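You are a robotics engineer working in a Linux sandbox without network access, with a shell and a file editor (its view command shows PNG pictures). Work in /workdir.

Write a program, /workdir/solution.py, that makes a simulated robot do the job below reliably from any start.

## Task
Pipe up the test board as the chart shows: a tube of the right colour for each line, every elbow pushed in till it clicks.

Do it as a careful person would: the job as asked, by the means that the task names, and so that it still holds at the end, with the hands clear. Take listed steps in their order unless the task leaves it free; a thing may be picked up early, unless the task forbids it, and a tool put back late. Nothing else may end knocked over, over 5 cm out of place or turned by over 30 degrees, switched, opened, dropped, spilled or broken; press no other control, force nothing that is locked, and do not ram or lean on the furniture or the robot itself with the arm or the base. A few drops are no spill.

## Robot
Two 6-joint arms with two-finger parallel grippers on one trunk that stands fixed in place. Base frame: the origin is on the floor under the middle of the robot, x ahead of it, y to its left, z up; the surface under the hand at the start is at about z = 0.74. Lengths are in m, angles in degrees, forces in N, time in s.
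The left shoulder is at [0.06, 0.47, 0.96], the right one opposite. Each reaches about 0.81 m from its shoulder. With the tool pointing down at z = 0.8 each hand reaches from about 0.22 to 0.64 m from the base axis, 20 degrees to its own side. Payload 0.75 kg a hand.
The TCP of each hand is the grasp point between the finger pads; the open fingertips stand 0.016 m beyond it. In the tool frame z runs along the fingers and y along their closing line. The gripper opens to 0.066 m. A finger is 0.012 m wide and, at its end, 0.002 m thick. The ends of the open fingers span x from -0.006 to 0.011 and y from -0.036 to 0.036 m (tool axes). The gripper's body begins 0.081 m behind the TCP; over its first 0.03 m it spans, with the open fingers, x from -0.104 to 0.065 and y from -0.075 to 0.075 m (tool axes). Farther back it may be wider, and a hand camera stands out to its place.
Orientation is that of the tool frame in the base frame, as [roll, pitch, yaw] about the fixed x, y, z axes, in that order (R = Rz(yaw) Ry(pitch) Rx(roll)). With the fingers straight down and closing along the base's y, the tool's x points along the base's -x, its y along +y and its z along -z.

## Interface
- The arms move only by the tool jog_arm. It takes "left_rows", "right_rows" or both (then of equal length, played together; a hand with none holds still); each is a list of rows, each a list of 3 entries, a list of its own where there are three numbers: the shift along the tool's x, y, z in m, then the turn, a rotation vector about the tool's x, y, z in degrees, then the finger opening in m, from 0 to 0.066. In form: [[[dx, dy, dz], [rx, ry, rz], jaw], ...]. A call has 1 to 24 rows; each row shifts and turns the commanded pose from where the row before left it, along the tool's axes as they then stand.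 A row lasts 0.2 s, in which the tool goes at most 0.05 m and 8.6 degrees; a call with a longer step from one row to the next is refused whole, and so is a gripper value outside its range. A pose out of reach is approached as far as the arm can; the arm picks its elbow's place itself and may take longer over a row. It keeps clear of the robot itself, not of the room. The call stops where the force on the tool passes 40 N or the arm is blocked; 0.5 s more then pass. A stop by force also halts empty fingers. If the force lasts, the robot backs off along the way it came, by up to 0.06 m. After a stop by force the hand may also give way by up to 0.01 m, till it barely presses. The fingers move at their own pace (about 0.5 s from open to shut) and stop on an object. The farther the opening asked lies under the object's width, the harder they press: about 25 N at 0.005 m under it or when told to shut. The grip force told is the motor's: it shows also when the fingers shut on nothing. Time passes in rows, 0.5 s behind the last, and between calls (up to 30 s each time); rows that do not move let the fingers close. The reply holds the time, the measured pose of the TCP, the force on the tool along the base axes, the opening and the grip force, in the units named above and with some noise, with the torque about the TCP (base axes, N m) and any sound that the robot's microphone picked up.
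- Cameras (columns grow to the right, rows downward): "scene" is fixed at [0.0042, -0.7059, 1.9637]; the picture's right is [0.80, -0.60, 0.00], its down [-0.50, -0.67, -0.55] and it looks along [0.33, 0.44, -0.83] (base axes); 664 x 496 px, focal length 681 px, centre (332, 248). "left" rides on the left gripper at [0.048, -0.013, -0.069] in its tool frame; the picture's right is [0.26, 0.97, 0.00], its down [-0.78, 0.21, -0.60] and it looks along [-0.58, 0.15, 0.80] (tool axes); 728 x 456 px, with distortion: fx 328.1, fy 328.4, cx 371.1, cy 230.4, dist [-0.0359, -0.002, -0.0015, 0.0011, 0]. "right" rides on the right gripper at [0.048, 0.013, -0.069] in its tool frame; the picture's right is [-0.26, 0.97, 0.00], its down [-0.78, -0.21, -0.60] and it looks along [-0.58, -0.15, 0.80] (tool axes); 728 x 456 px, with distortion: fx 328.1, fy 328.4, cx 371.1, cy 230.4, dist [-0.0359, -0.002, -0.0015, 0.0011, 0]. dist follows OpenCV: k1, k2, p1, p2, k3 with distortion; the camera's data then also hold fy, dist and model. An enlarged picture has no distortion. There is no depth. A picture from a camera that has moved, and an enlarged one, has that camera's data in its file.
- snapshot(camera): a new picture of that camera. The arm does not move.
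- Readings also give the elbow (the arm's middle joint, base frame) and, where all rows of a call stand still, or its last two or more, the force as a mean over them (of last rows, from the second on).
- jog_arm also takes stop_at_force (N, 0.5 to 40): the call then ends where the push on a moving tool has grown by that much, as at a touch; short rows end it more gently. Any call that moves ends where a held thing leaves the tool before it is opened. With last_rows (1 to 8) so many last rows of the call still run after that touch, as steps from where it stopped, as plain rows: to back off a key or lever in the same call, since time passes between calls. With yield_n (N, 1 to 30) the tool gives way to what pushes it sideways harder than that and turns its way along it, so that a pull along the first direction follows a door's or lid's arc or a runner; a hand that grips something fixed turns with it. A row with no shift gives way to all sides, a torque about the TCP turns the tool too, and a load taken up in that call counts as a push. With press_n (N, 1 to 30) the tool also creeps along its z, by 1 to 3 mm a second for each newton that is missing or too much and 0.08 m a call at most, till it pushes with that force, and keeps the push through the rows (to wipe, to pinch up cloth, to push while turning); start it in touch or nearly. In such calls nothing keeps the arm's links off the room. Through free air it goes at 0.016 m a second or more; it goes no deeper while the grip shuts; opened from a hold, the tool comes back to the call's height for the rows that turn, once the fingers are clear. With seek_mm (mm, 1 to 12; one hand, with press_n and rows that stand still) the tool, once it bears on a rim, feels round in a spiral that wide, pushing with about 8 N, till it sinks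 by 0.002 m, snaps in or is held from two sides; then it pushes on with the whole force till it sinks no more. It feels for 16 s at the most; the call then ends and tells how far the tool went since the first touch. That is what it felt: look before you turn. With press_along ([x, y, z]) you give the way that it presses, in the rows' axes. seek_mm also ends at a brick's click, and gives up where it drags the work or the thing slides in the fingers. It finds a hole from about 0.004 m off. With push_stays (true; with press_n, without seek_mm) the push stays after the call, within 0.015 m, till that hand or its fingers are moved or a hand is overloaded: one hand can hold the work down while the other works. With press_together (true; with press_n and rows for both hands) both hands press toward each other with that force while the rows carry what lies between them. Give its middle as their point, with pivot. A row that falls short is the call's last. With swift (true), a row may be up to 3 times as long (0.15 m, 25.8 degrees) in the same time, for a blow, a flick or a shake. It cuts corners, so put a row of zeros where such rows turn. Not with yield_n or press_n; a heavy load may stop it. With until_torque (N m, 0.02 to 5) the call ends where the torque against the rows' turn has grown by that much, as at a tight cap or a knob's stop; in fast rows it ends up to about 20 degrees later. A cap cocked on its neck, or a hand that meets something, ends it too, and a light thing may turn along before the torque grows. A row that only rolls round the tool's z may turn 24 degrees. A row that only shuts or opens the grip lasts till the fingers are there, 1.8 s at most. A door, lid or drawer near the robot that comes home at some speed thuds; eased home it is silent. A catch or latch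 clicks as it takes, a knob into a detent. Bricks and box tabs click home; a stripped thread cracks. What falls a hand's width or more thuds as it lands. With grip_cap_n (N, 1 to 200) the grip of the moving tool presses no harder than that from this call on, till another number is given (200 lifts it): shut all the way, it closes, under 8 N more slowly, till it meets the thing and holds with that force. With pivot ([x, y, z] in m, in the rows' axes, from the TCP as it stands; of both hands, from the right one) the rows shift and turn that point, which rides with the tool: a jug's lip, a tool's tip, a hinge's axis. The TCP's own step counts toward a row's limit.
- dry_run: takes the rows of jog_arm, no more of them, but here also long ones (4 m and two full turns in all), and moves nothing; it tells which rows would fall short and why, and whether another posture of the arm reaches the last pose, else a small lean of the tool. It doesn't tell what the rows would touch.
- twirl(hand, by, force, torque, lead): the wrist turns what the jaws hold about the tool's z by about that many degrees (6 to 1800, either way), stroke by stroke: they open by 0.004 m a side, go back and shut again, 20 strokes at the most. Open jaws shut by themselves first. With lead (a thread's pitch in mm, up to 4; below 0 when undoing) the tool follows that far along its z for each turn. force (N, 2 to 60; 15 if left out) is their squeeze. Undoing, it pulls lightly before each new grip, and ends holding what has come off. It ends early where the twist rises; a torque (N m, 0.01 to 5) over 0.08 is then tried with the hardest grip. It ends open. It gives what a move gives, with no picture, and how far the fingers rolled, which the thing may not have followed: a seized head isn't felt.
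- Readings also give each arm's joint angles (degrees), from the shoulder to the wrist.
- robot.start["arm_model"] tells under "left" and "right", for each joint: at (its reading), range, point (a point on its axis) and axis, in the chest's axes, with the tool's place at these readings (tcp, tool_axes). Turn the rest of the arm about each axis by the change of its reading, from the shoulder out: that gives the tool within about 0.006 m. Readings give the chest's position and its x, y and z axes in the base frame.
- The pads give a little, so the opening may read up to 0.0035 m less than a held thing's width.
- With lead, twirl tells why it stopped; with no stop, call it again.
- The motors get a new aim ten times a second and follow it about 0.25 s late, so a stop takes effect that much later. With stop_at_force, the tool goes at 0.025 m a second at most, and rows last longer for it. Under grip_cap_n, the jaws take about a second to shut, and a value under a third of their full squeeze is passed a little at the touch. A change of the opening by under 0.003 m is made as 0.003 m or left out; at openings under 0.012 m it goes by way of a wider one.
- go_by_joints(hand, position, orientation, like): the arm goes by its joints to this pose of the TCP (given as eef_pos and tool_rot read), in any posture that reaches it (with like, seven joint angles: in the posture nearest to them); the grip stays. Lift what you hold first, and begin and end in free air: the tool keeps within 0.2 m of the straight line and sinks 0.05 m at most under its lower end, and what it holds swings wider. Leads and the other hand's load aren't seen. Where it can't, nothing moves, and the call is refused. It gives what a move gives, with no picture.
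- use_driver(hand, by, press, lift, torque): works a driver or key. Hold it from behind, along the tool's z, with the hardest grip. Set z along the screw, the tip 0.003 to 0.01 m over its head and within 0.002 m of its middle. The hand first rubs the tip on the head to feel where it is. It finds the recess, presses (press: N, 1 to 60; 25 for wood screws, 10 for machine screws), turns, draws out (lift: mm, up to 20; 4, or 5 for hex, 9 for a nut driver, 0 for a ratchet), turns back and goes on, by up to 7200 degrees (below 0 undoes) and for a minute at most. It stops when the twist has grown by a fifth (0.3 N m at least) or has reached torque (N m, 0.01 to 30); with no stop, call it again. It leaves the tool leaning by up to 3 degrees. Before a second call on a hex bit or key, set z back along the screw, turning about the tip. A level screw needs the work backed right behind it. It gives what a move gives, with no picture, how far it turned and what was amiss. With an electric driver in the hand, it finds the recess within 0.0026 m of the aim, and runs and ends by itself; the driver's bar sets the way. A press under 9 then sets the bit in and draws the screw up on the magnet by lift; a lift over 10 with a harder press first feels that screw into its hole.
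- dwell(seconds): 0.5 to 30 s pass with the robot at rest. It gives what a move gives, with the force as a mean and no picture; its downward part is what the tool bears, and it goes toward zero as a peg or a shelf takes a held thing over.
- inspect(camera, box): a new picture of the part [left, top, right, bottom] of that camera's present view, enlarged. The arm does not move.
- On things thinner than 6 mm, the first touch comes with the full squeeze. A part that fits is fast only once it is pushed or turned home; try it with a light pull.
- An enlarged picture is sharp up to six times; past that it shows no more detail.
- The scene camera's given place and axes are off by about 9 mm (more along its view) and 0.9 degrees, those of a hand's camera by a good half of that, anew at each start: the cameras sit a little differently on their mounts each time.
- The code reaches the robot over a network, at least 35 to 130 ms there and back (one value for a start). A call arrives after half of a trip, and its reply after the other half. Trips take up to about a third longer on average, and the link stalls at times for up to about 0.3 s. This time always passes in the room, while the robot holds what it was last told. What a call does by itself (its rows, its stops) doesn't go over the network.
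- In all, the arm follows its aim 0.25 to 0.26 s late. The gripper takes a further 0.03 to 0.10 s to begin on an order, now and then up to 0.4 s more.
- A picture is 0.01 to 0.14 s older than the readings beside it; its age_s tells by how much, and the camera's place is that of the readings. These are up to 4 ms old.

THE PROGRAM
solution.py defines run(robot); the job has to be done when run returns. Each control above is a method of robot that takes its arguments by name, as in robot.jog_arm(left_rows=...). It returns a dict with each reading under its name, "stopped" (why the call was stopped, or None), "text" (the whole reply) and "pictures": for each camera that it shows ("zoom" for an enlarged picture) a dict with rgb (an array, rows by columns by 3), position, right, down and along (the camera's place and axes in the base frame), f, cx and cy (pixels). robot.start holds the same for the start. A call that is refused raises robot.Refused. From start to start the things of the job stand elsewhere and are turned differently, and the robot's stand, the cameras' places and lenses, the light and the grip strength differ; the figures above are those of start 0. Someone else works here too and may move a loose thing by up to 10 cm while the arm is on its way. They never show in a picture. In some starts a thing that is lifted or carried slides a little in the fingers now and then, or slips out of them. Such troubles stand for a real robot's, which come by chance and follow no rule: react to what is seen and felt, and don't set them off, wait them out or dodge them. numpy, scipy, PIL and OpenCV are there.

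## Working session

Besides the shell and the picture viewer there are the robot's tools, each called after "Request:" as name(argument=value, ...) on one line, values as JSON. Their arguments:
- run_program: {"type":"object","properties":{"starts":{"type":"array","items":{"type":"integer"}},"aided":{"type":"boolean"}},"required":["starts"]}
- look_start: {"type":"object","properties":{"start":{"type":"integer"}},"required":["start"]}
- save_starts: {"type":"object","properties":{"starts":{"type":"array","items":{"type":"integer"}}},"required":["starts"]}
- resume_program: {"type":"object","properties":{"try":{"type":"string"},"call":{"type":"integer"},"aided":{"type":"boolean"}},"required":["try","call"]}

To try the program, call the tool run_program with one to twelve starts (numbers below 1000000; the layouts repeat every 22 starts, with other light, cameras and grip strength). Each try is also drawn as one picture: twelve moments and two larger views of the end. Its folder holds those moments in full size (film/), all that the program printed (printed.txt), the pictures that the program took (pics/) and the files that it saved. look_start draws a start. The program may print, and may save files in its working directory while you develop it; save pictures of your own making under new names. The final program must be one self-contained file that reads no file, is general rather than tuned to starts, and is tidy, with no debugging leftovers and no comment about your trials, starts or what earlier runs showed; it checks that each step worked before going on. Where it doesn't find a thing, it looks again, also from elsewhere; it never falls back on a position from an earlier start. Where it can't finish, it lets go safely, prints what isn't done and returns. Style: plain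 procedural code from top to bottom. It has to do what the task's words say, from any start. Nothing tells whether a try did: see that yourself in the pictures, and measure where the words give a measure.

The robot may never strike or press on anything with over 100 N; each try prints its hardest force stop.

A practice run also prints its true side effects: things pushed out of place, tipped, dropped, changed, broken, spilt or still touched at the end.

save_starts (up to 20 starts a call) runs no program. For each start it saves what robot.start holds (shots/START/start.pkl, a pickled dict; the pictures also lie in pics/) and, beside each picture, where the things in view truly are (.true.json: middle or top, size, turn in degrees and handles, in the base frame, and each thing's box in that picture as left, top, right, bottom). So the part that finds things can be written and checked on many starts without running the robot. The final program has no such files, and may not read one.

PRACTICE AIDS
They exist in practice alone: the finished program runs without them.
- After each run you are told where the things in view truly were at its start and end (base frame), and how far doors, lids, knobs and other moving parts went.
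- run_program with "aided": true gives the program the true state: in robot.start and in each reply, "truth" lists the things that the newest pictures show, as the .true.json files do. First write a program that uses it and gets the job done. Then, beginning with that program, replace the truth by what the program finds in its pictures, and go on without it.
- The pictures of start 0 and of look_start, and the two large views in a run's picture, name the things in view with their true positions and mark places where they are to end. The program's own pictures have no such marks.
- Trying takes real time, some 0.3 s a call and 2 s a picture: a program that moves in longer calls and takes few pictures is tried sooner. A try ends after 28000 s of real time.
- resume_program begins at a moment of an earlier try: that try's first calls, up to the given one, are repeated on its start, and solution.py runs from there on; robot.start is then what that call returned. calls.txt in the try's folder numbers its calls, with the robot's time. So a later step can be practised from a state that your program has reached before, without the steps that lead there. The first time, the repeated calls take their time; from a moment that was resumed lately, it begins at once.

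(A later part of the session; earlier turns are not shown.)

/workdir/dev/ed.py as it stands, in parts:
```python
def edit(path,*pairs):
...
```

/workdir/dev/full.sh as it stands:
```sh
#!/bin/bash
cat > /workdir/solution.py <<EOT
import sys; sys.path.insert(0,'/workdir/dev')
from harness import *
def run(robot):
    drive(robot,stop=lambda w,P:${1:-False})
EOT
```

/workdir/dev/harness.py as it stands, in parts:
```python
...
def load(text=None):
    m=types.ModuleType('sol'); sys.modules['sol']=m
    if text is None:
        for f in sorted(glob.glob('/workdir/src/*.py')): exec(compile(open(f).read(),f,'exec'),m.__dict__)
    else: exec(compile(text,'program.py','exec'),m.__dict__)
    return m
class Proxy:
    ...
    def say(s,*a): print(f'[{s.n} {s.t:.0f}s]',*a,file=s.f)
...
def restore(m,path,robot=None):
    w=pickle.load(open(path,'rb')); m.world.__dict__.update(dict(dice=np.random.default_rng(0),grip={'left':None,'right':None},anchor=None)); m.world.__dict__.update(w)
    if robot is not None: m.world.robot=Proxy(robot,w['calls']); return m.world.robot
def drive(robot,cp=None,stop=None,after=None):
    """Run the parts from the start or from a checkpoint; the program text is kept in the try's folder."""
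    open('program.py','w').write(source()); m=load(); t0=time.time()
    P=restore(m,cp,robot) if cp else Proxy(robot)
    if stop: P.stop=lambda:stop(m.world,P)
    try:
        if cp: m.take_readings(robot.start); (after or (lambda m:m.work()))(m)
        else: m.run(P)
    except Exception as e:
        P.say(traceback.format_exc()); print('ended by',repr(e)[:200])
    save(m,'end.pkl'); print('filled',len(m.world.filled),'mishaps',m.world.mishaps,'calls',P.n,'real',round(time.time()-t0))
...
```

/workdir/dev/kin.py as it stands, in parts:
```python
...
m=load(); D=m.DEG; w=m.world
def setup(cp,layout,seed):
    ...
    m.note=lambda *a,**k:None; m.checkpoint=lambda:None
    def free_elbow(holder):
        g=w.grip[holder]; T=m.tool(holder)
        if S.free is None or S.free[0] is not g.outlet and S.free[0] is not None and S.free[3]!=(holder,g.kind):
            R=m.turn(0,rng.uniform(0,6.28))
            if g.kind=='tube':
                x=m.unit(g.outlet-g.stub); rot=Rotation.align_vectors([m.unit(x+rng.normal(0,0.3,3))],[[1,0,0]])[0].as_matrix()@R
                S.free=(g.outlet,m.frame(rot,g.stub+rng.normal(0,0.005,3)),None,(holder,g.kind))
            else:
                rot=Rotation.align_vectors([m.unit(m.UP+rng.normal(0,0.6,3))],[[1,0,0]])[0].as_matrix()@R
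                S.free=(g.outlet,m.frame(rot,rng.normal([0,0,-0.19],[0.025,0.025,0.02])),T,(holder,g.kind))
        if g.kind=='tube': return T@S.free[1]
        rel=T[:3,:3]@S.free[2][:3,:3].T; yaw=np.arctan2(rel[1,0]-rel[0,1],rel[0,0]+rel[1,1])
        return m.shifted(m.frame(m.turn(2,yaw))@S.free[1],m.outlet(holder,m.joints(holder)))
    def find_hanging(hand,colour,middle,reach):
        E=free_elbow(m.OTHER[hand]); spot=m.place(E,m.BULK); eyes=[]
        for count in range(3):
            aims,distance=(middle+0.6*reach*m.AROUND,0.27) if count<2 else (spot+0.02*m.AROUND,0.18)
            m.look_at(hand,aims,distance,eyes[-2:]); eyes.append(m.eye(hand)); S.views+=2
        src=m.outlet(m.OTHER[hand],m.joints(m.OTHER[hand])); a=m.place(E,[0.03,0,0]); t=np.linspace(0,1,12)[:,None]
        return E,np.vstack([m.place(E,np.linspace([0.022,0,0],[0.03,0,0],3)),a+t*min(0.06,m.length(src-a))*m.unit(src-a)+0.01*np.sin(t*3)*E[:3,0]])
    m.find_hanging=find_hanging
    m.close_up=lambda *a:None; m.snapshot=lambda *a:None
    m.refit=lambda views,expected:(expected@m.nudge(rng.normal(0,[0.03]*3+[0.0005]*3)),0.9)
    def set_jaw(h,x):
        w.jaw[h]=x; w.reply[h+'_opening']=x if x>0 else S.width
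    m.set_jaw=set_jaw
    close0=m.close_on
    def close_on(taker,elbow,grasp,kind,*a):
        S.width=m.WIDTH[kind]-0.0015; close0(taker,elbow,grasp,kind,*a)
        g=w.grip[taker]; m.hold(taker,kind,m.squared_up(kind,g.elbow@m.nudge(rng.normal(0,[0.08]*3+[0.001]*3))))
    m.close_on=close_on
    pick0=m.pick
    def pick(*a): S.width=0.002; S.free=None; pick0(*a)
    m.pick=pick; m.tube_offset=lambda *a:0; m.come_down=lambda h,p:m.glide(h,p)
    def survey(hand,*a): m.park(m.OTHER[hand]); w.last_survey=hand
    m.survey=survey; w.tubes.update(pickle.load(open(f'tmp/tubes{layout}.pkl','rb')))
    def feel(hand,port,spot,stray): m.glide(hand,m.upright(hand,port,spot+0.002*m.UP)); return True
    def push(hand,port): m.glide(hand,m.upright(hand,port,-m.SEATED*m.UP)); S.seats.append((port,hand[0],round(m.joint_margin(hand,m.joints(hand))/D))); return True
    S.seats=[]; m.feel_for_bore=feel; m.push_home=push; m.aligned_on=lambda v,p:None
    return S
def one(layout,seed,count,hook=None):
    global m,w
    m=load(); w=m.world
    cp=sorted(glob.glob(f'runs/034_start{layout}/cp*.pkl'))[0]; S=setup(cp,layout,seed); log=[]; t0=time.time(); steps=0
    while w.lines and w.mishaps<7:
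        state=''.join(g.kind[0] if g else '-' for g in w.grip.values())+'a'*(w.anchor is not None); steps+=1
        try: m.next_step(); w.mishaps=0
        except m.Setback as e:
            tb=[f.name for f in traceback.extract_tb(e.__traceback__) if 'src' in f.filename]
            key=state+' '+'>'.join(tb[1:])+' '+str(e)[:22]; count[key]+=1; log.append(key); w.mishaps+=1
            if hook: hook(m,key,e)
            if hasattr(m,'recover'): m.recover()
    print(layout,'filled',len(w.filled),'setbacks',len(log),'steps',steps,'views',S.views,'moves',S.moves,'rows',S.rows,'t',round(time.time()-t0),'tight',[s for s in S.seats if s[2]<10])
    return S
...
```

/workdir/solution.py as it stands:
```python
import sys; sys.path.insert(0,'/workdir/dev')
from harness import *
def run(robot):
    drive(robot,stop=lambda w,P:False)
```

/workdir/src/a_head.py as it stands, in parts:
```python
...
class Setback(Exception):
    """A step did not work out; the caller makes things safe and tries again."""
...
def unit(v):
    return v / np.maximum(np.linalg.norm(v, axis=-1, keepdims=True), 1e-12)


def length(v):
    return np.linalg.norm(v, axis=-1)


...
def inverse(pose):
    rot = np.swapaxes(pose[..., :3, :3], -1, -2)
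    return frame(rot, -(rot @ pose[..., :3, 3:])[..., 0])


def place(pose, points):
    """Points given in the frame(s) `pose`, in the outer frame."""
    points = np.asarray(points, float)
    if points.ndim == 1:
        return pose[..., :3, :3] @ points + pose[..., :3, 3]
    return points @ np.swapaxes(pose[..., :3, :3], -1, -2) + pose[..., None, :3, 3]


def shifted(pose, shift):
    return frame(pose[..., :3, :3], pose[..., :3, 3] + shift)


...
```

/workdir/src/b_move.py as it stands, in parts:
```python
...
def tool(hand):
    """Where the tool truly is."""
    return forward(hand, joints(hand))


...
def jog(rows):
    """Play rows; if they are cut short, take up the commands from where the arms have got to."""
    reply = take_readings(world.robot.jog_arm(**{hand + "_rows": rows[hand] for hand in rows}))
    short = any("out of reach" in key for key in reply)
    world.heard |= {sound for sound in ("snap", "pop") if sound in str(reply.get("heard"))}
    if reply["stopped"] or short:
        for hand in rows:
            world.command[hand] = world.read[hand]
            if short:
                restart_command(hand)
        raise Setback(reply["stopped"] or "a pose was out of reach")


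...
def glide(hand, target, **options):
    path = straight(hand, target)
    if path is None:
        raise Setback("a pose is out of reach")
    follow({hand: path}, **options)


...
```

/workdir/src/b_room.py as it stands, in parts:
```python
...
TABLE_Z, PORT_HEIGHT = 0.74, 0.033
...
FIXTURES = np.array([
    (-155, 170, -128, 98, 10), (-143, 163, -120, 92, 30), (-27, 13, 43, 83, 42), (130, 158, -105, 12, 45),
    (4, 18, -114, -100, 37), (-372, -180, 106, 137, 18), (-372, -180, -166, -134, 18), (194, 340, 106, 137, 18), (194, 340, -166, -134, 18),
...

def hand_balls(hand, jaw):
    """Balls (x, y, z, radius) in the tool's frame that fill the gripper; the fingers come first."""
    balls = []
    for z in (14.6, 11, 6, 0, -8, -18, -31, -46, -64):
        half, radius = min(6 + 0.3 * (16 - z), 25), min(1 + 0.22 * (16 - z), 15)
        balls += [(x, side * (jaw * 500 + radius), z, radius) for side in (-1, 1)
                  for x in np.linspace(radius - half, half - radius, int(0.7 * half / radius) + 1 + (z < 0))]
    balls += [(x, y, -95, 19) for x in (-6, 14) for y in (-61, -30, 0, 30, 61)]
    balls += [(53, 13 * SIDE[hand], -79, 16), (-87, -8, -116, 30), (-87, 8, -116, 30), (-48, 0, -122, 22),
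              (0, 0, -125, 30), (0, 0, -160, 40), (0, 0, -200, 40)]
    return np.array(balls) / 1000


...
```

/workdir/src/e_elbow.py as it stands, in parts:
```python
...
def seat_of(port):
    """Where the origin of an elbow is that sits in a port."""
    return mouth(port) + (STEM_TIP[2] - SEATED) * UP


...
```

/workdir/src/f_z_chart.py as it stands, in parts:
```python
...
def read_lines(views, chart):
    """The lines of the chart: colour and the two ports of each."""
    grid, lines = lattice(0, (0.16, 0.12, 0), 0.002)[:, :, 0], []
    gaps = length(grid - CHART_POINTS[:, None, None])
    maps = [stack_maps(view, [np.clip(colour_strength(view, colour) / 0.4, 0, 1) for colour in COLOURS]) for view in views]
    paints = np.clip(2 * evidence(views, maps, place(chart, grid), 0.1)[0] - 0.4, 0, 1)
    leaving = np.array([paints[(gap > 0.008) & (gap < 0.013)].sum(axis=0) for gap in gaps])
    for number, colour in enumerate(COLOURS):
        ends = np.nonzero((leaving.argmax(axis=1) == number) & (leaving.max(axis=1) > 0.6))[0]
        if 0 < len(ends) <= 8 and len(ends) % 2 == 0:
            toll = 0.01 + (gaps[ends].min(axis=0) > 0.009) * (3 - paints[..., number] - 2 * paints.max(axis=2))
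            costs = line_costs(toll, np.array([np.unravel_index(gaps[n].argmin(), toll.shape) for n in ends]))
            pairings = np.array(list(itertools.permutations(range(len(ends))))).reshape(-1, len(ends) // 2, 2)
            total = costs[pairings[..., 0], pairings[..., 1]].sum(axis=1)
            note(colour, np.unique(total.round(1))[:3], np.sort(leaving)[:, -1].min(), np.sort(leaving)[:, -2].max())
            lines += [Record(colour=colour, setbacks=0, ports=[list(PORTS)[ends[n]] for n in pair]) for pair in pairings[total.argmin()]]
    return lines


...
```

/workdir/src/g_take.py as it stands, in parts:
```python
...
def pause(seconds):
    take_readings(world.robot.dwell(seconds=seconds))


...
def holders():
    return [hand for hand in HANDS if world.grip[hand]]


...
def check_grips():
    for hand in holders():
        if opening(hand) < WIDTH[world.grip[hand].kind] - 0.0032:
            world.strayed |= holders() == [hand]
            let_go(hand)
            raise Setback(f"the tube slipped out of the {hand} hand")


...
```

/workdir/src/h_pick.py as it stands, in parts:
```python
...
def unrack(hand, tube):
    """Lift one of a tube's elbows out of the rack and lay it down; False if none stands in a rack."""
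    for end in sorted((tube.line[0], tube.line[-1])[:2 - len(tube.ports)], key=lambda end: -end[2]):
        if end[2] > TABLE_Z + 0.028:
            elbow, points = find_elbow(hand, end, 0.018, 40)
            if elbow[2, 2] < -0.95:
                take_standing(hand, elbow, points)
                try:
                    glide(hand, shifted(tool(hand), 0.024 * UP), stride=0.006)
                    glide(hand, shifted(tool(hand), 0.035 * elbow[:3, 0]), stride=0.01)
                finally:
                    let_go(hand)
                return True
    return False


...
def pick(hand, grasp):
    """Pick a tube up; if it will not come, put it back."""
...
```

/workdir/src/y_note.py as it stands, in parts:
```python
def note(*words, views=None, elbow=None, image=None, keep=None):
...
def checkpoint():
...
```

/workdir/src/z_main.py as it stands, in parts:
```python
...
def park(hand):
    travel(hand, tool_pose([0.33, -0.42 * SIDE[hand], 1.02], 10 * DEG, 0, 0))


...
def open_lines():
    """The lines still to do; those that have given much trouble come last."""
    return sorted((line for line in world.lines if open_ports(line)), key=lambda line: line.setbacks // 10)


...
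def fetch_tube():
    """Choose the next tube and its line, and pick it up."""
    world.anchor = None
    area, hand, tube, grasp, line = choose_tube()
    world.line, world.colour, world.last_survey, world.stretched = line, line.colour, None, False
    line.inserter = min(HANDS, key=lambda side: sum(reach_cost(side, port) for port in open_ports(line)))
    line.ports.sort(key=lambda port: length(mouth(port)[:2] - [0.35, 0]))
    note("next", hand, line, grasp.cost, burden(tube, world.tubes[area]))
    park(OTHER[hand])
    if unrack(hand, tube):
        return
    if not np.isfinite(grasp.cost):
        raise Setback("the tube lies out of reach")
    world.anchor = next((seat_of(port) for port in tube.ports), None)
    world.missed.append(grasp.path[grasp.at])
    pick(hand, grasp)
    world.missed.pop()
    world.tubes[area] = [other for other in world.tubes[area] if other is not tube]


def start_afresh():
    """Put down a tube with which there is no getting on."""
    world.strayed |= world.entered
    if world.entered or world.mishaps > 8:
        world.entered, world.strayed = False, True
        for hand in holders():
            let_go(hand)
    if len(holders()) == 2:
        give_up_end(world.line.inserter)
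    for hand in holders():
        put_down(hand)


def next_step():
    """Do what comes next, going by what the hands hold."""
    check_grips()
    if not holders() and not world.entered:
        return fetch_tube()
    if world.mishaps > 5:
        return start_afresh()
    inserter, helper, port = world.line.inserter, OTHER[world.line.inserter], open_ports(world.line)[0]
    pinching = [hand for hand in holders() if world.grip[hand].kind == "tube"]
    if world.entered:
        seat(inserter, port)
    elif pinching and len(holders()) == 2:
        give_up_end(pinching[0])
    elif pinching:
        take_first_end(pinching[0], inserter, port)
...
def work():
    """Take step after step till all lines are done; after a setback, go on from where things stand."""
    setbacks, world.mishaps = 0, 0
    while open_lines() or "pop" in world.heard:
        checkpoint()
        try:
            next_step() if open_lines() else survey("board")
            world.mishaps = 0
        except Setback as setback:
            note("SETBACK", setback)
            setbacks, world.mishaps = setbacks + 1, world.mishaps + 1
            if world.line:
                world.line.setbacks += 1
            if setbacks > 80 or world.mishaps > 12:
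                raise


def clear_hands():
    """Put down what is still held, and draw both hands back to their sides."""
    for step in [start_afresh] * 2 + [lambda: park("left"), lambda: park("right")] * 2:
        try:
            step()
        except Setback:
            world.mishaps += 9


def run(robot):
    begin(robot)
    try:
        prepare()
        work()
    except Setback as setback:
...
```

```bash
cd /workdir; cat > tmp/e.py <<'E'
from ed import edit
edit('b_room.py',(('    (-155, 170, -128','\n\n\ndef hand_balls'),'''    (-155, 170, -128, 98, 10), (-143, 163, -120, 92, 30),  # the board and its blocks
    (-27, 13, 43, 83, 42), (130, 158, -105, 12, 45), (4, 18, -114, -100, 37),  # gauge, cylinder, start button
    (-372, -180, 106, 137, 18), (-372, -180, -166, -134, 18), (194, 340, 106, 137, 18), (194, 340, -166, -134, 18),  # racks
    (-800, -440, 92, 140, 135), (-800, -460, -15, 35, 40), (-800, -440, -114, -60, 50)]) / 1000'''))
edit('h_pick.py',
('''        if end[2] > TABLE_Z + 0.028:
''','''        spot = place(inverse(world.board), end)
        if end[2] > TABLE_Z + 0.028 and (abs(spot[0]) > 0.18 or length((spot - PORT_POINTS) * FLAT).min() < 0.008):
'''),
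('''"""Lift one of a tube's elbows out of the rack and lay it down; False if none stands in a rack."""''','''"""Lift one of a tube's elbows out of the hole it stands in and lay it down; False if none stands in one."""'''))
edit('z_main.py',
(('    park(OTHER[hand])\n    if unrack','def start_afresh'),'''    world.missed.append(tube.line[len(tube.line) // 2])
    park(OTHER[hand])
    if world.mishaps % 4 == 3 or not unrack(hand, tube):
        if not np.isfinite(grasp.cost):
            raise Setback("the tube lies out of reach")
        world.anchor = next((seat_of(port) for port in tube.ports), None)
        pick(hand, grasp)
        world.tubes[area] = [other for other in world.tubes[area] if other is not tube]
    world.missed.pop()


'''),
('world.line, world.colour, world.last_survey, world.stretched = line, line.colour, None, False','world.line, world.colour, world.last_survey, world.stretched, world.steps = line, line.colour, None, False, 0'),
('    if world.mishaps > 5:\n        return start_afresh()','    world.steps += 1\n    if world.mishaps > 5 or world.steps > 24:\n        return start_afresh()'),
('''    world.strayed |= world.entered
    if world.entered or world.mishaps > 8:''','''    world.line.put_down += 1
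    if world.entered or world.mishaps > 8:'''),
('line.setbacks // 10','line.put_down'),('those that have given much trouble','those whose tube had to be put down'),
(('    setbacks, world.mishaps = 0, 0','def clear_hands'),'''    world.mishaps = 0
    for _ in range(300):
        checkpoint()
        try:
            if not open_lines() and "pop" not in world.heard:
                return
            next_step() if open_lines() else survey("board")
            world.mishaps = 0
        except Setback as setback:
            note("SETBACK", setback)
            world.mishaps += 1
            if world.mishaps > 12:
                raise
    raise Setback("there were too many setbacks")


'''),
(('def clear_hands','def run'),'''def clear_hands():
    """Put down what is still held, and draw both hands back to their sides."""
    for _ in range(3):
        try:
            if holders():
                start_afresh()
            for hand in sorted(HANDS, key=lambda hand: SIDE[hand] * tool(hand)[1, 3]):
                park(hand)
            return
        except Setback:
            world.mishaps += 5


'''))
edit('f_z_chart.py',('setbacks=0','put_down=0'))
edit('/workdir/dev/harness.py',("m.world.__dict__.update(w)\n","""m.world.__dict__.update(dict(heard=set(),strayed=False,missed=[],entered=False,steps=0,line=None)); m.world.__dict__.update(w)
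    W=m.world
    if hasattr(W,'tubes'):
        W.tubes.setdefault('board',[])
        for t in sum(W.tubes.values(),[]): t.__dict__.setdefault('ports',set())
    for l in getattr(W,'lines',[]): l.__dict__.setdefault('put_down',0)
    for g in W.grip.values():
        if g and not hasattr(g,'spent'): g.spent,g.way=(0.042,m.unit(g.outlet-g.stub)) if g.kind=='tube' else (0,g.elbow[:3,0])
"""))
edit('/workdir/dev/kin.py',
(("    def free_elbow(holder):","            R=m.turn"),'''    def free_elbow(holder,short):
        g=w.grip[holder]; T=m.tool(holder)
        if S.free is None or S.free[3]!=(holder,g.kind,short):
'''),
("            if g.kind=='tube':\n                x=","            if short:\n                x="),
("None,(holder,g.kind))","None,(holder,g.kind,short))"),("T,(holder,g.kind))","T,(holder,g.kind,short))"),
("rng.normal([0,0,-0.19]","rng.normal([0,0,g.spent-0.19]"),
("        if g.kind=='tube': return T@","        if short: return T@"),
("def find_hanging(hand,colour,middle,reach):\n        E=free_elbow(m.OTHER[hand]);","def find_hanging(hand,middle,reach,dip=15):\n        m.set_jaw(hand,0.066); E=free_elbow(m.OTHER[hand],reach!=0.085);"),
("m.find_hanging=find_hanging","m.find_elbow=find_hanging; m.unrack=lambda *a:False"),
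("def survey(hand,*a): m.park(m.OTHER[hand]); w.last_survey=hand","""def survey(hand,*a):
        if hand=='board': return
        m.park(m.OTHER[hand]); w.last_survey=hand
        want=collections.Counter(l.colour for l in m.open_lines()); want.subtract(t.colour for h in m.HANDS for t in w.tubes[h])
        for t in all_tubes[hand]+all_tubes[m.OTHER[hand]]:
            if want[t.colour]>0 and not any(t is u for h in m.HANDS for u in w.tubes[h]): want[t.colour]-=1; w.tubes['left' if t.line[:,1].mean()>0 else 'right'].append(t)"""),
("w.tubes.update(pickle.load(open(f'tmp/tubes{layout}.pkl','rb')))","all_tubes=pickle.load(open(f'tmp/tubes{layout}.pkl','rb')); w.tubes.update({h:list(v) for h,v in all_tubes.items()})\n    for t in all_tubes['left']+all_tubes['right']: t.ports=set()"),
("while w.lines and w.mishaps<7:","while m.open_lines() and w.mishaps<12 and steps<110:"),
("            if hasattr(m,'recover'): m.recover()\n","")
)
E
dev/py tmp/e.py; T=570 dev/py dev/kins.py 0,1,2,3,4 1 | cut -c1-200 > tmp/k1.txt & T=570 dev/py dev/kins.py 5,6,7,8,13 1 | cut -c1-200 > tmp/k2.txt; wait; grep -v "^ " tmp/k1.txt | tail -30; grep -v "^ " tmp/k2.txt | tail -30
```

```text
0 filled 14 setbacks 0 steps 45 views 132 moves 346 rows 5465 t 22 tight [('2', 'r', 9)]
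1 filled 14 setbacks 0 steps 46 views 96 moves 318 rows 4689 t 22 tight []
2 filled 14 setbacks 0 steps 45 views 114 moves 329 rows 4845 t 20 tight [('G', 'r', 8)]
3 filled 14 setbacks 0 steps 47 views 102 moves 328 rows 4689 t 18 tight []
-- -b take_other_end>take_free_end>travel the left arm finds no  ['B', 'DOWN'] right
-- -t take_first_end>take_free_end>arrange no way to take the elb ['IN', '1'] left
4 filled 14 setbacks 3 steps 52 views 120 moves 344 rows 5389 t 24 tight [('G', 'r', 6)]
2 -t take_first_end>take_free_end>arrange no way to take the elb
1 -b take_other_end>take_free_end>travel the left arm finds no 
-- -b take_other_end>take_free_end>travel the left arm finds no  ['2', 'P'] right
-- bs seat>enter>over_port>go_to_first no way was found to po ['OUT', 'X'] left
5 filled 14 setbacks 2 steps 49 views 108 moves 334 rows 4910 t 29 tight [('2', 'r', 9), ('G', 'r', 7)]
6 filled 14 setbacks 0 steps 47 views 108 moves 334 rows 4999 t 23 tight [('G', 'r', 9)]
7 filled 14 setbacks 0 steps 49 views 102 moves 339 rows 4846 t 20 tight []
-- t- take_first_end>take_free_end>arrange no way to take the elb ['OUT', 'X'] left
-- sb seat>enter>over_port>go_to_first no way was found to po ['3', 'G'] right
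8 filled 14 setbacks 3 steps 53 views 126 moves 358 rows 5420 t 26 tight [('2', 'r', 9), ('B', 'r', 9)]
13 filled 14 setbacks 0 steps 48 views 120 moves 349 rows 5379 t 22 tight [('X', 'r', 9)]
2 t- take_first_end>take_free_end>arrange no way to take the elb
1 -b take_other_end>take_free_end>travel the left arm finds no 
1 bs seat>enter>over_port>go_to_first no way was found to po
1 sb seat>enter>over_port>go_to_first no way was found to po
```

```bash
cd /workdir; cat >> dev/harness.py <<'E'
def start_number(): return int(os.getcwd().split('_start')[-1].split('_')[0].split('/')[0])
def inject(m,kinds):
    """dev only: one made-up fault for each tube, in turn"""
    w=m.world; step0,press0=m.next_step,m.press; S=dict(done=set())
    def kind():
        n=len(w.filled)//2
        return None if n in S['done'] else kinds[n%len(kinds)]
    def mark(): w.robot.say('FAULT',kind()); S['done'].add(len(w.filled)//2)
    def slip(h): m.set_jaw(h,0.03); m.pause(1.0); m.set_jaw(h,0)
    def next_step():
        H=m.holders(); k=kind(); one=len(H)==1 and w.grip[H[0]].kind!='tube'
        if k=='drop' and one and w.anchor is None or k=='dropa' and one and w.anchor is not None and w.grip[H[0]].kind=='body': mark(); slip(H[0])
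        if k=='down' and len(H)==2 or k=='downa' and one and w.anchor is not None: mark(); w.mishaps=6
        if k=='long' and len(H)==1 and not one: mark(); w.mishaps=2
        return step0()
    def press(hand,port,offset,force):
        press0(hand,port,offset,force)
        if force[2]==-10 and 'snap' not in w.heard and (kind()=='half' or kind()=='halfa' and w.anchor is not None):
            mark(); m.set_jaw(hand,0.026); m.glide(hand,m.shifted(m.tool(hand),0.04*m.UP)); m.set_jaw(hand,0); m.check_grips()
    m.next_step,m.press=next_step,press
E
python3 - <<'E'
s=open('/workdir/dev/harness.py').read()
s=s.replace("    if stop: P.stop=","""    if 100<=start_number()<200:
        K=['drop','dropa','half','down','halfa','long','downa']; k=2*start_number()%7; inject(m,K[k:]+K[:k])
    if stop: P.stop=""")
open('/workdir/dev/harness.py','w').write(s)
E
sed -i 's/print(.filled.,len/print("filled",len/' dev/harness.py; bash dev/full.sh
```

```text
(no output)
```

Request:
run_program(starts=[27,35,19,14,9,10,11,12,110,111,112,113], aided=true)

```text
start 27: the program ran to its end; ended at 3824 s after 2325 calls; force stops 0; side effects: none; picture: runs/035_start27/film.png
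truly, at the start (base frame, m): blue air tube middle [0.334, 0.198, 0.746]; blue elbow middle [0.255, 0.213, 0.746], turned -99.0 degrees; blue elbow middle [0.424, 0.248, 0.747], turned -62.0 degrees; blue air tube middle [0.526, -0.388, 0.75]; blue elbow middle [0.41, -0.373, 0.749], turned -75.0 degrees; blue elbow middle [0.604, -0.325, 0.747], turned 58.0 degrees; blue air tube middle [0.437, 0.339, 0.759]; blue elbow middle [0.375, 0.277, 0.746], turned 96.0 degrees; blue elbow middle [0.486, 0.303, 0.746], turned 43.0 degrees; yellow air tube middle [0.366, 0.142, 0.743]; yellow elbow middle [0.277, 0.114, 0.748], turned 152.0 degrees; yellow elbow middle [0.481, 0.17, 0.746], turned 93.0 degrees; yellow air tube middle [0.435, -0.375, 0.746]; yellow elbow middle [0.365, -0.386, 0.746], turned 99.0 degrees; yellow elbow middle [0.51, -0.367, 0.746], turned -83.0 degrees; red air tube middle [0.438, 0.265, 0.766]
truly, at the end (base frame, m): blue air tube middle [0.475, 0.062, 0.79]; blue elbow middle [0.525, 0.021, 0.778], turned -30.0 degrees; blue elbow middle [0.388, 0.081, 0.778], turned -41.0 degrees; blue air tube middle [0.43, 0.019, 0.793]; blue elbow middle [0.5, 0.07, 0.777], turned -178.0 degrees; blue elbow middle [0.38, 0.015, 0.778], turned -102.0 degrees; blue air tube middle [0.472, 0.017, 0.796]; blue elbow middle [0.456, -0.078, 0.778], turned -40.0 degrees; blue elbow middle [0.448, 0.076, 0.778], turned -87.0 degrees; yellow air tube middle [0.448, -0.096, 0.794]; yellow elbow middle [0.528, -0.132, 0.778], turned -19.0 degrees; yellow elbow middle [0.38, -0.058, 0.777], turned -95.0 degrees; yellow air tube middle [0.429, -0.034, 0.79]; yellow elbow middle [0.455, 0.01, 0.777], turned -155.0 degrees; yellow elbow middle [0.379, -0.023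, 0.778], turned -119.0 degrees; red air tube middle [0.468, -0.061, 0.789]
filled 14 mishaps 0 calls 2325 real 3952

start 35: the program ran to its end; ended at 7707 s after 4490 calls; force stops 2, the hardest at 48 N; side effects: none; picture: runs/035_start35/film.png
truly, at the start (base frame, m): blue air tube middle [0.471, 0.208, 0.759]; blue elbow middle [0.388, 0.146, 0.746], turned 36.0 degrees; blue elbow middle [0.467, 0.247, 0.746], turned -48.0 degrees; blue air tube middle [0.477, -0.296, 0.746]; blue elbow middle [0.411, -0.286, 0.747], turned -92.0 degrees; blue elbow middle [0.51, -0.333, 0.751], turned 150.0 degrees; blue air tube middle [0.403, 0.307, 0.746]; blue elbow middle [0.277, 0.272, 0.747], turned -174.0 degrees; blue elbow middle [0.52, 0.309, 0.746], turned 88.0 degrees; yellow air tube middle [0.452, 0.162, 0.743]; yellow elbow middle [0.454, 0.146, 0.749], turned 22.0 degrees; yellow elbow middle [0.503, 0.197, 0.746], turned -55.0 degrees; yellow air tube middle [0.352, -0.394, 0.754]; yellow elbow middle [0.251, -0.354, 0.747], turned 117.0 degrees; yellow elbow middle [0.469, -0.43, 0.746], turned 79.0 degrees; red air tube middle [0.438, 0.218, 0.767]
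truly, at the end (base frame, m): blue air tube middle [0.457, -0.024, 0.8]; blue elbow middle [0.447, 0.03, 0.779], turned -50.0 degrees; blue elbow middle [0.457, -0.13, 0.778], turned -54.0 degrees; blue air tube middle [0.479, 0.037, 0.79]; blue elbow middle [0.389, 0.029, 0.778], turned -55.0 degrees; blue elbow middle [0.525, -0.028, 0.778], turned -30.0 degrees; blue air tube middle [0.459, -0.055, 0.798]; blue elbow middle [0.376, -0.04, 0.778], turned -161.0 degrees; blue elbow middle [0.503, 0.02, 0.778], turned -154.0 degrees; yellow air tube middle [0.477, -0.142, 0.788]; yellow elbow middle [0.528, -0.182, 0.778], turned -16.0 degrees; yellow elbow middle [0.379, -0.112, 0.777], turned -127.0 degrees; red air tube middle [0.456, -0.114, 0.788]; red elbow middle [0.458, -0.067, 0.778], turned -87.0 degrees; red elbow middle [0.443, -0.182, 0.778], turned 27.0 degrees; green air tube middle [0.459, -0.161, 0.779]
Not done: OUT-X (no tube was found for a line).
filled 12 mishaps 13 calls 4490 real 8523

start 19: the program ran to its end; ended at 5793 s after 3640 calls; force stops 19, the hardest at 40 N; side effects: none; picture: runs/035_start19/film.png
truly, at the start (base frame, m): blue air tube middle [0.488, 0.27, 0.766]; blue elbow middle [0.36, 0.27, 0.765], turned -90.0 degrees; blue elbow middle [0.616, 0.27, 0.765], turned 90.0 degrees; blue air tube middle [0.405, -0.23, 0.755]; blue elbow middle [0.302, -0.256, 0.747], turned -117.0 degrees; blue elbow middle [0.528, -0.259, 0.746], turned 111.0 degrees; blue air tube middle [0.597, 0.363, 0.745]; blue elbow middle [0.517, 0.356, 0.747], turned 83.0 degrees; blue elbow middle [0.689, 0.388, 0.746], turned -90.0 degrees; yellow air tube middle [0.502, 0.211, 0.764]; yellow elbow middle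 [0.481, 0.213, 0.746], turned -166.0 degrees; yellow elbow middle [0.572, 0.184, 0.747], turned 115.0 degrees; yellow air tube middle [0.425, -0.29, 0.758]; yellow elbow middle [0.332, -0.345, 0.747], turned -118.0 degrees; yellow elbow middle [0.528, -0.305, 0.746], turned 113.0 degrees; red air tube middle [0.608, 0.301, 0.758]
truly, at the end (base frame, m): blue air tube middle [0.561, 0.094, 0.784]; blue elbow middle [0.55, 0.12, 0.777], turned -177.0 degrees; blue elbow middle [0.498, 0.129, 0.778], turned -67.0 degrees; blue air tube middle [0.565, -0.031, 0.802]; blue elbow middle [0.506, -0.037, 0.778], turned -134.0 degrees; blue elbow middle [0.575, 0.061, 0.778], turned -146.0 degrees; blue air tube middle [0.464, 0.066, 0.803]; blue elbow middle [0.43, 0.068, 0.778], turned -68.0 degrees; blue elbow middle [0.434, 0.12, 0.779], turned 177.0 degrees; yellow air tube middle [0.505, 0.002, 0.792]; yellow elbow middle [0.537, 0.053, 0.781], turned -173.0 degrees; yellow elbow middle [0.43, 0.029, 0.778], turned -100.0 degrees; yellow air tube middle [0.512, -0.024, 0.782]; yellow elbow middle [0.578, -0.082, 0.778], turned -22.0 degrees; yellow elbow middle [0.431, -0.007, 0.778], turned -85.0 degrees; red air tube middle [0.543, -0.001, 0.782]
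ended by IndexError('index 19 is out of bounds for axis 0 with size 19')
filled 13 mishaps 2 calls 3640 real 5139

start 14: the program ran to its end; ended at 6777 s after 4270 calls; force stops 12, the hardest at 43 N; side effects: none; picture: runs/035_start14/film.png
truly, at the start (base frame, m): blue air tube middle [0.419, 0.267, 0.756]; blue elbow middle [0.309, 0.256, 0.749], turned -123.0 degrees; blue elbow middle [0.548, 0.272, 0.748], turned -55.0 degrees; blue air tube middle [0.475, -0.231, 0.756]; blue elbow middle [0.36, -0.25, 0.765], turned -90.0 degrees; blue elbow middle [0.529, -0.229, 0.747], turned 6.0 degrees; blue air tube middle [0.48, 0.477, 0.755]; blue elbow middle [0.374, 0.418, 0.746], turned -84.0 degrees; blue elbow middle [0.578, 0.468, 0.748], turned -67.0 degrees; yellow air tube middle [0.422, 0.197, 0.748]; yellow elbow middle [0.305, 0.16, 0.755], turned 119.0 degrees; yellow elbow middle [0.549, 0.223, 0.746], turned 18.0 degrees; yellow air tube middle [0.379, -0.394, 0.745]; yellow elbow middle [0.475, -0.338, 0.747], turned 78.0 degrees; yellow elbow middle [0.371, -0.501, 0.746], turned 27.0 degrees; red air tube middle [0.543, 0.291, 0.747]
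truly, at the end (base frame, m): blue air tube middle [0.528, 0.085, 0.791]; blue elbow middle [0.44, 0.128, 0.778], turned -70.0 degrees; blue elbow middle [0.572, 0.06, 0.778], turned 179.0 degrees; blue air tube middle [0.501, 0.023, 0.788]; blue elbow middle [0.508, -0.035, 0.778], turned -116.0 degrees; blue elbow middle [0.492, 0.12, 0.778], turned -178.0 degrees; blue air tube middle [0.528, 0.065, 0.807]; blue elbow middle [0.43, 0.068, 0.778], turned -74.0 degrees; blue elbow middle [0.554, 0.121, 0.778], turned -145.0 degrees; yellow air tube middle [0.499, 0.02, 0.789]; yellow elbow middle [0.505, 0.061, 0.778], turned -151.0 degrees; yellow elbow middle [0.43, 0.027, 0.778], turned -119.0 degrees; yellow air tube middle [0.511, -0.02, 0.793]; yellow elbow middle [0.577, -0.082, 0.778], turned -14.0 degrees; yellow elbow middle [0.43, -0.006, 0.778], turned -74.0 degrees; red air tube middle [0.546, -0.033, 0.797]
filled 14 mishaps 0 calls 4270 real 7468

start 9: the program ran to its end; ended at 2825 s after 1809 calls; force stops 1, the hardest at 40 N; side effects: none; picture: runs/035_start9/film.png
truly, at the start (base frame, m): blue air tube middle [0.373, 0.188, 0.759]; blue elbow middle [0.375, 0.175, 0.746], turned -177.0 degrees; blue elbow middle [0.478, 0.201, 0.746], turned 176.0 degrees; blue air tube middle [0.456, -0.289, 0.763]; blue elbow middle [0.377, -0.332, 0.746], turned 78.0 degrees; blue elbow middle [0.492, -0.308, 0.746], turned 5.0 degrees; blue air tube middle [0.467, 0.324, 0.765]; blue elbow middle [0.38, 0.28, 0.746], turned 54.0 degrees; blue elbow middle [0.49, 0.303, 0.746], turned 10.0 degrees; yellow air tube middle [0.344, 0.168, 0.75]; yellow elbow middle [0.275, 0.117, 0.746], turned 139.0 degrees; yellow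 elbow middle [0.451, 0.234, 0.746], turned -145.0 degrees; yellow air tube middle [0.397, -0.373, 0.748]; yellow elbow middle [0.309, -0.384, 0.748], turned -33.0 degrees; yellow elbow middle [0.521, -0.344, 0.746], turned -162.0 degrees; red air tube middle [0.379, 0.273, 0.755]
truly, at the end (base frame, m): blue air tube middle [0.474, 0.0, 0.797]; blue elbow middle [0.458, -0.083, 0.778], turned -87.0 degrees; blue elbow middle [0.447, 0.079, 0.778], turned -61.0 degrees; blue air tube middle [0.454, 0.011, 0.799]; blue elbow middle [0.38, 0.016, 0.777], turned -96.0 degrees; blue elbow middle [0.502, 0.07, 0.778], turned -162.0 degrees; blue air tube middle [0.463, 0.064, 0.801]; blue elbow middle [0.388, 0.081, 0.778], turned -40.0 degrees; blue elbow middle [0.525, 0.021, 0.778], turned -30.0 degrees; yellow air tube middle [0.442, -0.016, 0.783]; yellow elbow middle [0.379, -0.023, 0.778], turned -120.0 degrees; yellow elbow middle [0.455, 0.011, 0.778], turned -153.0 degrees; yellow air tube middle [0.481, -0.074, 0.783]; yellow elbow middle [0.526, -0.132, 0.778], turned 0.0 degrees; yellow elbow middle [0.38, -0.06, 0.777], turned -106.0 degrees; red air tube middle [0.468, -0.051, 0.781]
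filled 14 mishaps 0 calls 1809 real 2631

start 10: the program ran to its end; ended at 3401 s after 2156 calls; force stops 0; side effects: none; picture: runs/035_start10/film.png
truly, at the start (base frame, m): blue air tube middle [0.41, 0.284, 0.753]; blue elbow middle [0.301, 0.259, 0.747], turned -121.0 degrees; blue elbow middle [0.538, 0.304, 0.746], turned -180.0 degrees; blue air tube middle [0.457, -0.267, 0.756]; blue elbow middle [0.424, -0.265, 0.75], turned -126.0 degrees; blue elbow middle [0.529, -0.265, 0.748], turned -64.0 degrees; blue air tube middle [0.491, 0.457, 0.743]; blue elbow middle [0.367, 0.431, 0.746], turned -23.0 degrees; blue elbow middle [0.586, 0.437, 0.747], turned -100.0 degrees; yellow air tube middle [0.443, 0.229, 0.75]; yellow elbow middle [0.334, 0.175, 0.747], turned -134.0 degrees; yellow elbow middle [0.536, 0.221, 0.746], turned 52.0 degrees; yellow air tube middle [0.46, -0.311, 0.743]; yellow elbow middle [0.34, -0.348, 0.746], turned -2.0 degrees; yellow elbow middle [0.559, -0.347, 0.746], turned 97.0 degrees; red air tube middle [0.553, 0.332, 0.746]
truly, at the end (base frame, m): blue air tube middle [0.495, 0.015, 0.786]; blue elbow middle [0.491, 0.12, 0.778], turned 174.0 degrees; blue elbow middle [0.508, -0.035, 0.778], turned -110.0 degrees; blue air tube middle [0.508, 0.089, 0.798]; blue elbow middle [0.55, 0.12, 0.778], turned 178.0 degrees; blue elbow middle [0.43, 0.066, 0.78], turned -94.0 degrees; blue air tube middle [0.545, 0.096, 0.796]; blue elbow middle [0.44, 0.128, 0.778], turned -67.0 degrees; blue elbow middle [0.574, 0.061, 0.778], turned -161.0 degrees; yellow air tube middle [0.489, 0.004, 0.785]; yellow elbow middle [0.504, 0.061, 0.779], turned -153.0 degrees; yellow elbow middle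 [0.43, 0.03, 0.778], turned -94.0 degrees; yellow air tube middle [0.502, -0.038, 0.789]; yellow elbow middle [0.43, -0.008, 0.778], turned -91.0 degrees; yellow elbow middle [0.579, -0.082, 0.778], turned -21.0 degrees; red air tube middle [0.526, -0.003, 0.784]
filled 14 mishaps 0 calls 2156 real 3438

start 11: the program ran to its end; ended at 8660 s after 5405 calls; force stops 9, the hardest at 40 N; side effects: none; picture: runs/035_start11/film.png
truly, at the start (base frame, m): blue air tube middle [0.37, 0.262, 0.767]; blue elbow middle [0.262, 0.219, 0.747], turned -153.0 degrees; blue elbow middle [0.487, 0.246, 0.747], turned -46.0 degrees; blue air tube middle [0.515, -0.298, 0.757]; blue elbow middle [0.39, -0.312, 0.746], turned -131.0 degrees; blue elbow middle [0.636, -0.29, 0.756], turned -95.0 degrees; blue air tube middle [0.432, 0.287, 0.747]; blue elbow middle [0.383, 0.263, 0.747], turned -86.0 degrees; blue elbow middle [0.503, 0.344, 0.746], turned -70.0 degrees; yellow air tube middle [0.387, 0.136, 0.743]; yellow elbow middle [0.291, 0.081, 0.748], turned 139.0 degrees; yellow elbow middle [0.504, 0.138, 0.75], turned 145.0 degrees; yellow air tube middle [0.419, -0.433, 0.742]; yellow elbow middle [0.324, -0.428, 0.746], turned 145.0 degrees; yellow elbow middle [0.519, -0.41, 0.746], turned -127.0 degrees; red air tube middle [0.439, 0.222, 0.76]
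truly, at the end (base frame, m): blue air tube middle [0.433, 0.018, 0.787]; blue elbow middle [0.499, 0.07, 0.778], turned 172.0 degrees; blue elbow middle [0.38, 0.014, 0.778], turned -109.0 degrees; blue air tube middle [0.477, -0.005, 0.784]; blue elbow middle [0.448, 0.074, 0.779], turned -104.0 degrees; blue elbow middle [0.458, -0.083, 0.777], turned -86.0 degrees; blue air tube middle [0.459, 0.081, 0.797]; blue elbow middle [0.523, 0.022, 0.778], turned -10.0 degrees; blue elbow middle [0.389, 0.08, 0.778], turned -47.0 degrees; yellow air tube middle [0.44, 0.027, 0.808]; yellow elbow middle [0.458, 0.016, 0.778], turned -90.0 degrees; yellow elbow middle [0.38, -0.019, 0.778], turned -75.0 degrees; yellow air tube middle [0.47, -0.083, 0.779]; yellow elbow middle [0.528, -0.132, 0.778], turned -17.0 degrees; yellow elbow middle [0.38, -0.058, 0.778], turned -94.0 degrees; red air tube middle [0.479, -0.062, 0.797]
filled 14 mishaps 0 calls 5405 real 9204

start 12: the program ran to its end; ended at 2011 s after 1256 calls; force stops 0; side effects: none; picture: runs/035_start12/film.png
truly, at the start (base frame, m): blue air tube middle [0.598, 0.345, 0.754]; blue elbow middle [0.486, 0.374, 0.746], turned -135.0 degrees; blue elbow middle [0.668, 0.261, 0.746], turned 98.0 degrees; blue air tube middle [0.398, -0.284, 0.757]; blue elbow middle [0.298, -0.277, 0.757], turned -3.0 degrees; blue elbow middle [0.522, -0.255, 0.747], turned 15.0 degrees; blue air tube middle [0.622, 0.41, 0.751]; blue elbow middle [0.578, 0.421, 0.747], turned -25.0 degrees; blue elbow middle [0.674, 0.431, 0.746], turned -22.0 degrees; yellow air tube middle [0.511, 0.224, 0.751]; yellow elbow middle [0.465, 0.18, 0.75], turned 120.0 degrees; yellow elbow middle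 [0.574, 0.208, 0.747], turned -16.0 degrees; yellow air tube middle [0.445, -0.298, 0.747]; yellow elbow middle [0.358, -0.345, 0.747], turned -115.0 degrees; yellow elbow middle [0.55, -0.323, 0.746], turned 175.0 degrees; red air tube middle [0.54, 0.305, 0.764]
truly, at the end (base frame, m): blue air tube middle [0.49, 0.016, 0.798]; blue elbow middle [0.508, -0.035, 0.778], turned -111.0 degrees; blue elbow middle [0.49, 0.12, 0.778], turned 162.0 degrees; blue air tube middle [0.518, 0.093, 0.786]; blue elbow middle [0.439, 0.129, 0.778], turned -56.0 degrees; blue elbow middle [0.574, 0.06, 0.779], turned -159.0 degrees; blue air tube middle [0.491, 0.066, 0.792]; blue elbow middle [0.43, 0.068, 0.778], turned -75.0 degrees; blue elbow middle [0.553, 0.121, 0.778], turned -153.0 degrees; yellow air tube middle [0.525, -0.008, 0.79]; yellow elbow middle [0.578, -0.082, 0.778], turned -22.0 degrees; yellow elbow middle [0.43, -0.006, 0.778], turned -74.0 degrees; yellow air tube middle [0.465, 0.026, 0.802]; yellow elbow middle [0.503, 0.061, 0.778], turned -170.0 degrees; yellow elbow middle [0.43, 0.029, 0.778], turned -101.0 degrees; red air tube middle [0.544, -0.017, 0.786]
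filled 14 mishaps 0 calls 1256 real 1819

start 110: the program ran to its end; ended at 4733 s after 2663 calls; force stops 6, the hardest at 40 N; side effects: none; picture: runs/035_start110/film.png
truly, at the start (base frame, m): blue air tube middle [0.59, 0.162, 0.755]; blue elbow middle [0.464, 0.187, 0.747], turned -103.0 degrees; blue elbow middle [0.702, 0.182, 0.747], turned 42.0 degrees; blue air tube middle [0.624, -0.318, 0.755]; blue elbow middle [0.511, -0.368, 0.746], turned -91.0 degrees; blue elbow middle [0.713, -0.34, 0.748], turned -103.0 degrees; blue air tube middle [0.485, 0.334, 0.743]; blue elbow middle [0.365, 0.324, 0.746], turned -82.0 degrees; blue elbow middle [0.588, 0.337, 0.747], turned -123.0 degrees; yellow air tube middle [0.415, 0.147, 0.751]; yellow elbow middle [0.34, 0.103, 0.751], turned -102.0 degrees; yellow elbow middle [0.541, 0.141, 0.746], turned 57.0 degrees; yellow air tube middle [0.535, -0.459, 0.744]; yellow elbow middle [0.41, -0.478, 0.747], turned -74.0 degrees; yellow elbow middle [0.586, -0.426, 0.746], turned -85.0 degrees; red air tube middle [0.641, 0.212, 0.753]
truly, at the end (base frame, m): blue air tube middle [0.591, 0.159, 0.754]; blue elbow middle [0.463, 0.169, 0.747], turned -63.0 degrees; blue elbow middle [0.703, 0.181, 0.748], turned 42.0 degrees; blue air tube middle [0.527, -0.052, 0.774]; blue elbow middle [0.483, -0.147, 0.773], turned 136.0 degrees; blue elbow middle [0.498, 0.028, 0.778], turned -75.0 degrees; blue air tube middle [0.515, -0.002, 0.793]; blue elbow middle [0.439, 0.03, 0.778], turned -55.0 degrees; blue elbow middle [0.576, -0.029, 0.778], turned -35.0 degrees; yellow air tube middle [0.499, -0.037, 0.788]; yellow elbow middle [0.43, -0.071, 0.777], turned -98.0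 degrees; yellow elbow middle [0.503, -0.027, 0.778], turned -7.0 degrees; yellow air tube middle [0.52, -0.133, 0.78]; yellow elbow middle [0.578, -0.182, 0.778], turned -20.0 degrees; yellow elbow middle [0.429, -0.112, 0.777], turned -134.0 degrees; red air tube middle [0.449, 0.232, 0.754]
Not done: A-UP, 2-P, IN-1 (the fingers missed the tube).
filled 9 mishaps 13 calls 2663 real 4044

start 111: the program ran to its end; ended at 6501 s after 4005 calls; force stops 2, the hardest at 40 N; side effects: none; picture: runs/035_start111/film.png
truly, at the start (base frame, m): blue air tube middle [0.482, 0.237, 0.757]; blue elbow middle [0.388, 0.217, 0.754], turned -129.0 degrees; blue elbow middle [0.485, 0.264, 0.747], turned 73.0 degrees; blue air tube middle [0.439, -0.252, 0.744]; blue elbow middle [0.38, -0.297, 0.747], turned -112.0 degrees; blue elbow middle [0.499, -0.204, 0.747], turned 43.0 degrees; blue air tube middle [0.459, 0.359, 0.757]; blue elbow middle [0.423, 0.396, 0.746], turned -18.0 degrees; blue elbow middle [0.508, 0.382, 0.747], turned -13.0 degrees; yellow air tube middle [0.342, 0.223, 0.751]; yellow elbow middle [0.286, 0.199, 0.749], turned 138.0 degrees; yellow elbow middle [0.462, 0.191, 0.746], turned 97.0 degrees; yellow air tube middle [0.36, -0.339, 0.743]; yellow elbow middle [0.276, -0.353, 0.747], turned -45.0 degrees; yellow elbow middle [0.481, -0.317, 0.746], turned -152.0 degrees; red air tube middle [0.464, 0.282, 0.748]
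truly, at the end (base frame, m): blue air tube middle [0.459, 0.01, 0.79]; blue elbow middle [0.44, 0.12, 0.778], turned 165.0 degrees; blue elbow middle [0.458, -0.034, 0.778], turned -102.0 degrees; blue air tube middle [0.445, 0.072, 0.795]; blue elbow middle [0.38, 0.068, 0.778], turned -76.0 degrees; blue elbow middle [0.5, 0.12, 0.778], turned -174.0 degrees; blue air tube middle [0.476, 0.082, 0.786]; blue elbow middle [0.39, 0.129, 0.778], turned -63.0 degrees; blue elbow middle [0.521, 0.06, 0.778], turned 176.0 degrees; yellow air tube middle [0.408, 0.01, 0.802]; yellow elbow middle [0.448, 0.061, 0.778], turned 144.0 degrees; yellow elbow middle [0.38, 0.028, 0.778], turned -109.0 degrees; yellow air tube middle [0.452, -0.059, 0.783]; yellow elbow middle [0.527, -0.082, 0.778], turned -10.0 degrees; yellow elbow middle [0.374, -0.015, 0.778], turned 180.0 degrees; red air tube middle [0.446, 0.017, 0.787]
filled 14 mishaps 0 calls 4005 real 6620

start 112: the program ran to its end; ended at 7919 s after 4594 calls; force stops 0; side effects: none; picture: runs/035_start112/film.png
truly, at the start (base frame, m): blue air tube middle [0.43, 0.203, 0.751]; blue elbow middle [0.378, 0.173, 0.746], turned -151.0 degrees; blue elbow middle [0.489, 0.214, 0.747], turned -160.0 degrees; blue air tube middle [0.375, -0.302, 0.753]; blue elbow middle [0.256, -0.32, 0.748], turned -168.0 degrees; blue elbow middle [0.458, -0.329, 0.748], turned -112.0 degrees; blue air tube middle [0.431, 0.357, 0.745]; blue elbow middle [0.329, 0.361, 0.747], turned 130.0 degrees; blue elbow middle [0.533, 0.392, 0.747], turned -37.0 degrees; yellow air tube middle [0.379, 0.119, 0.747]; yellow elbow middle [0.305, 0.068, 0.756], turned -97.0 degrees; yellow elbow middle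 [0.481, 0.173, 0.746], turned -120.0 degrees; yellow air tube middle [0.503, -0.365, 0.755]; yellow elbow middle [0.416, -0.391, 0.746], turned 130.0 degrees; yellow elbow middle [0.631, -0.351, 0.748], turned -26.0 degrees; red air tube middle [0.523, 0.254, 0.755]
truly, at the end (base frame, m): blue air tube middle [0.468, 0.087, 0.795]; blue elbow middle [0.385, 0.082, 0.779], turned -6.0 degrees; blue elbow middle [0.523, 0.023, 0.778], turned -6.0 degrees; blue air tube middle [0.48, 0.017, 0.79]; blue elbow middle [0.447, 0.079, 0.778], turned -56.0 degrees; blue elbow middle [0.458, -0.082, 0.777], turned -81.0 degrees; blue air tube middle [0.462, 0.012, 0.788]; blue elbow middle [0.38, 0.015, 0.778], turned -102.0 degrees; blue elbow middle [0.494, 0.073, 0.778], turned 120.0 degrees; yellow air tube middle [0.468, -0.078, 0.796]; yellow elbow middle [0.38, -0.059, 0.778], turned -95.0 degrees; yellow elbow middle [0.527, -0.132, 0.778], turned -15.0 degrees; yellow air tube middle [0.445, -0.031, 0.79]; yellow elbow middle [0.38, -0.021, 0.777], turned -103.0 degrees; yellow elbow middle [0.454, 0.011, 0.778], turned -159.0 degrees; red air tube middle [0.444, -0.041, 0.785]
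filled 14 mishaps 0 calls 4594 real 8277

start 113: the program ran to its end; ended at 4661 s after 2905 calls; force stops 2, the hardest at 40 N; side effects: none; picture: runs/035_start113/film.png
truly, at the start (base frame, m): blue air tube middle [0.366, 0.219, 0.754]; blue elbow middle [0.267, 0.232, 0.753], turned -97.0 degrees; blue elbow middle [0.495, 0.209, 0.746], turned 166.0 degrees; blue air tube middle [0.64, -0.257, 0.743]; blue elbow middle [0.588, -0.142, 0.746], turned -179.0 degrees; blue elbow middle [0.624, -0.33, 0.747], turned 141.0 degrees; blue air tube middle [0.632, 0.353, 0.747]; blue elbow middle [0.513, 0.352, 0.747], turned 127.0 degrees; blue elbow middle [0.675, 0.383, 0.748], turned 177.0 degrees; yellow air tube middle [0.391, 0.128, 0.744]; yellow elbow middle [0.284, 0.112, 0.746], turned -151.0 degrees; yellow elbow middle [0.491, 0.158, 0.746], turned -92.0 degrees; yellow air tube middle [0.402, -0.384, 0.755]; yellow elbow middle [0.353, -0.372, 0.746], turned 150.0 degrees; yellow elbow middle [0.525, -0.387, 0.746], turned -180.0 degrees; red air tube middle [0.462, 0.323, 0.751]
truly, at the end (base frame, m): blue air tube middle [0.475, 0.087, 0.782]; blue elbow middle [0.525, 0.021, 0.778], turned -30.0 degrees; blue elbow middle [0.386, 0.082, 0.778], turned -23.0 degrees; blue air tube middle [0.479, -0.026, 0.795]; blue elbow middle [0.448, 0.073, 0.778], turned -111.0 degrees; blue elbow middle [0.458, -0.083, 0.778], turned -90.0 degrees; blue air tube middle [0.469, 0.058, 0.79]; blue elbow middle [0.38, 0.015, 0.778], turned -100.0 degrees; blue elbow middle [0.497, 0.082, 0.778], turned 31.0 degrees; yellow air tube middle [0.414, -0.021, 0.79]; yellow elbow middle [0.454, 0.01, 0.778], turned -159.0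 degrees; yellow elbow middle [0.38, -0.023, 0.778], turned -114.0 degrees; yellow air tube middle [0.484, -0.063, 0.781]; yellow elbow middle [0.528, -0.132, 0.778], turned -17.0 degrees; yellow elbow middle [0.38, -0.059, 0.778], turned -95.0 degrees; red air tube middle [0.434, -0.057, 0.784]
filled 14 mishaps 0 calls 2905 real 4680
```

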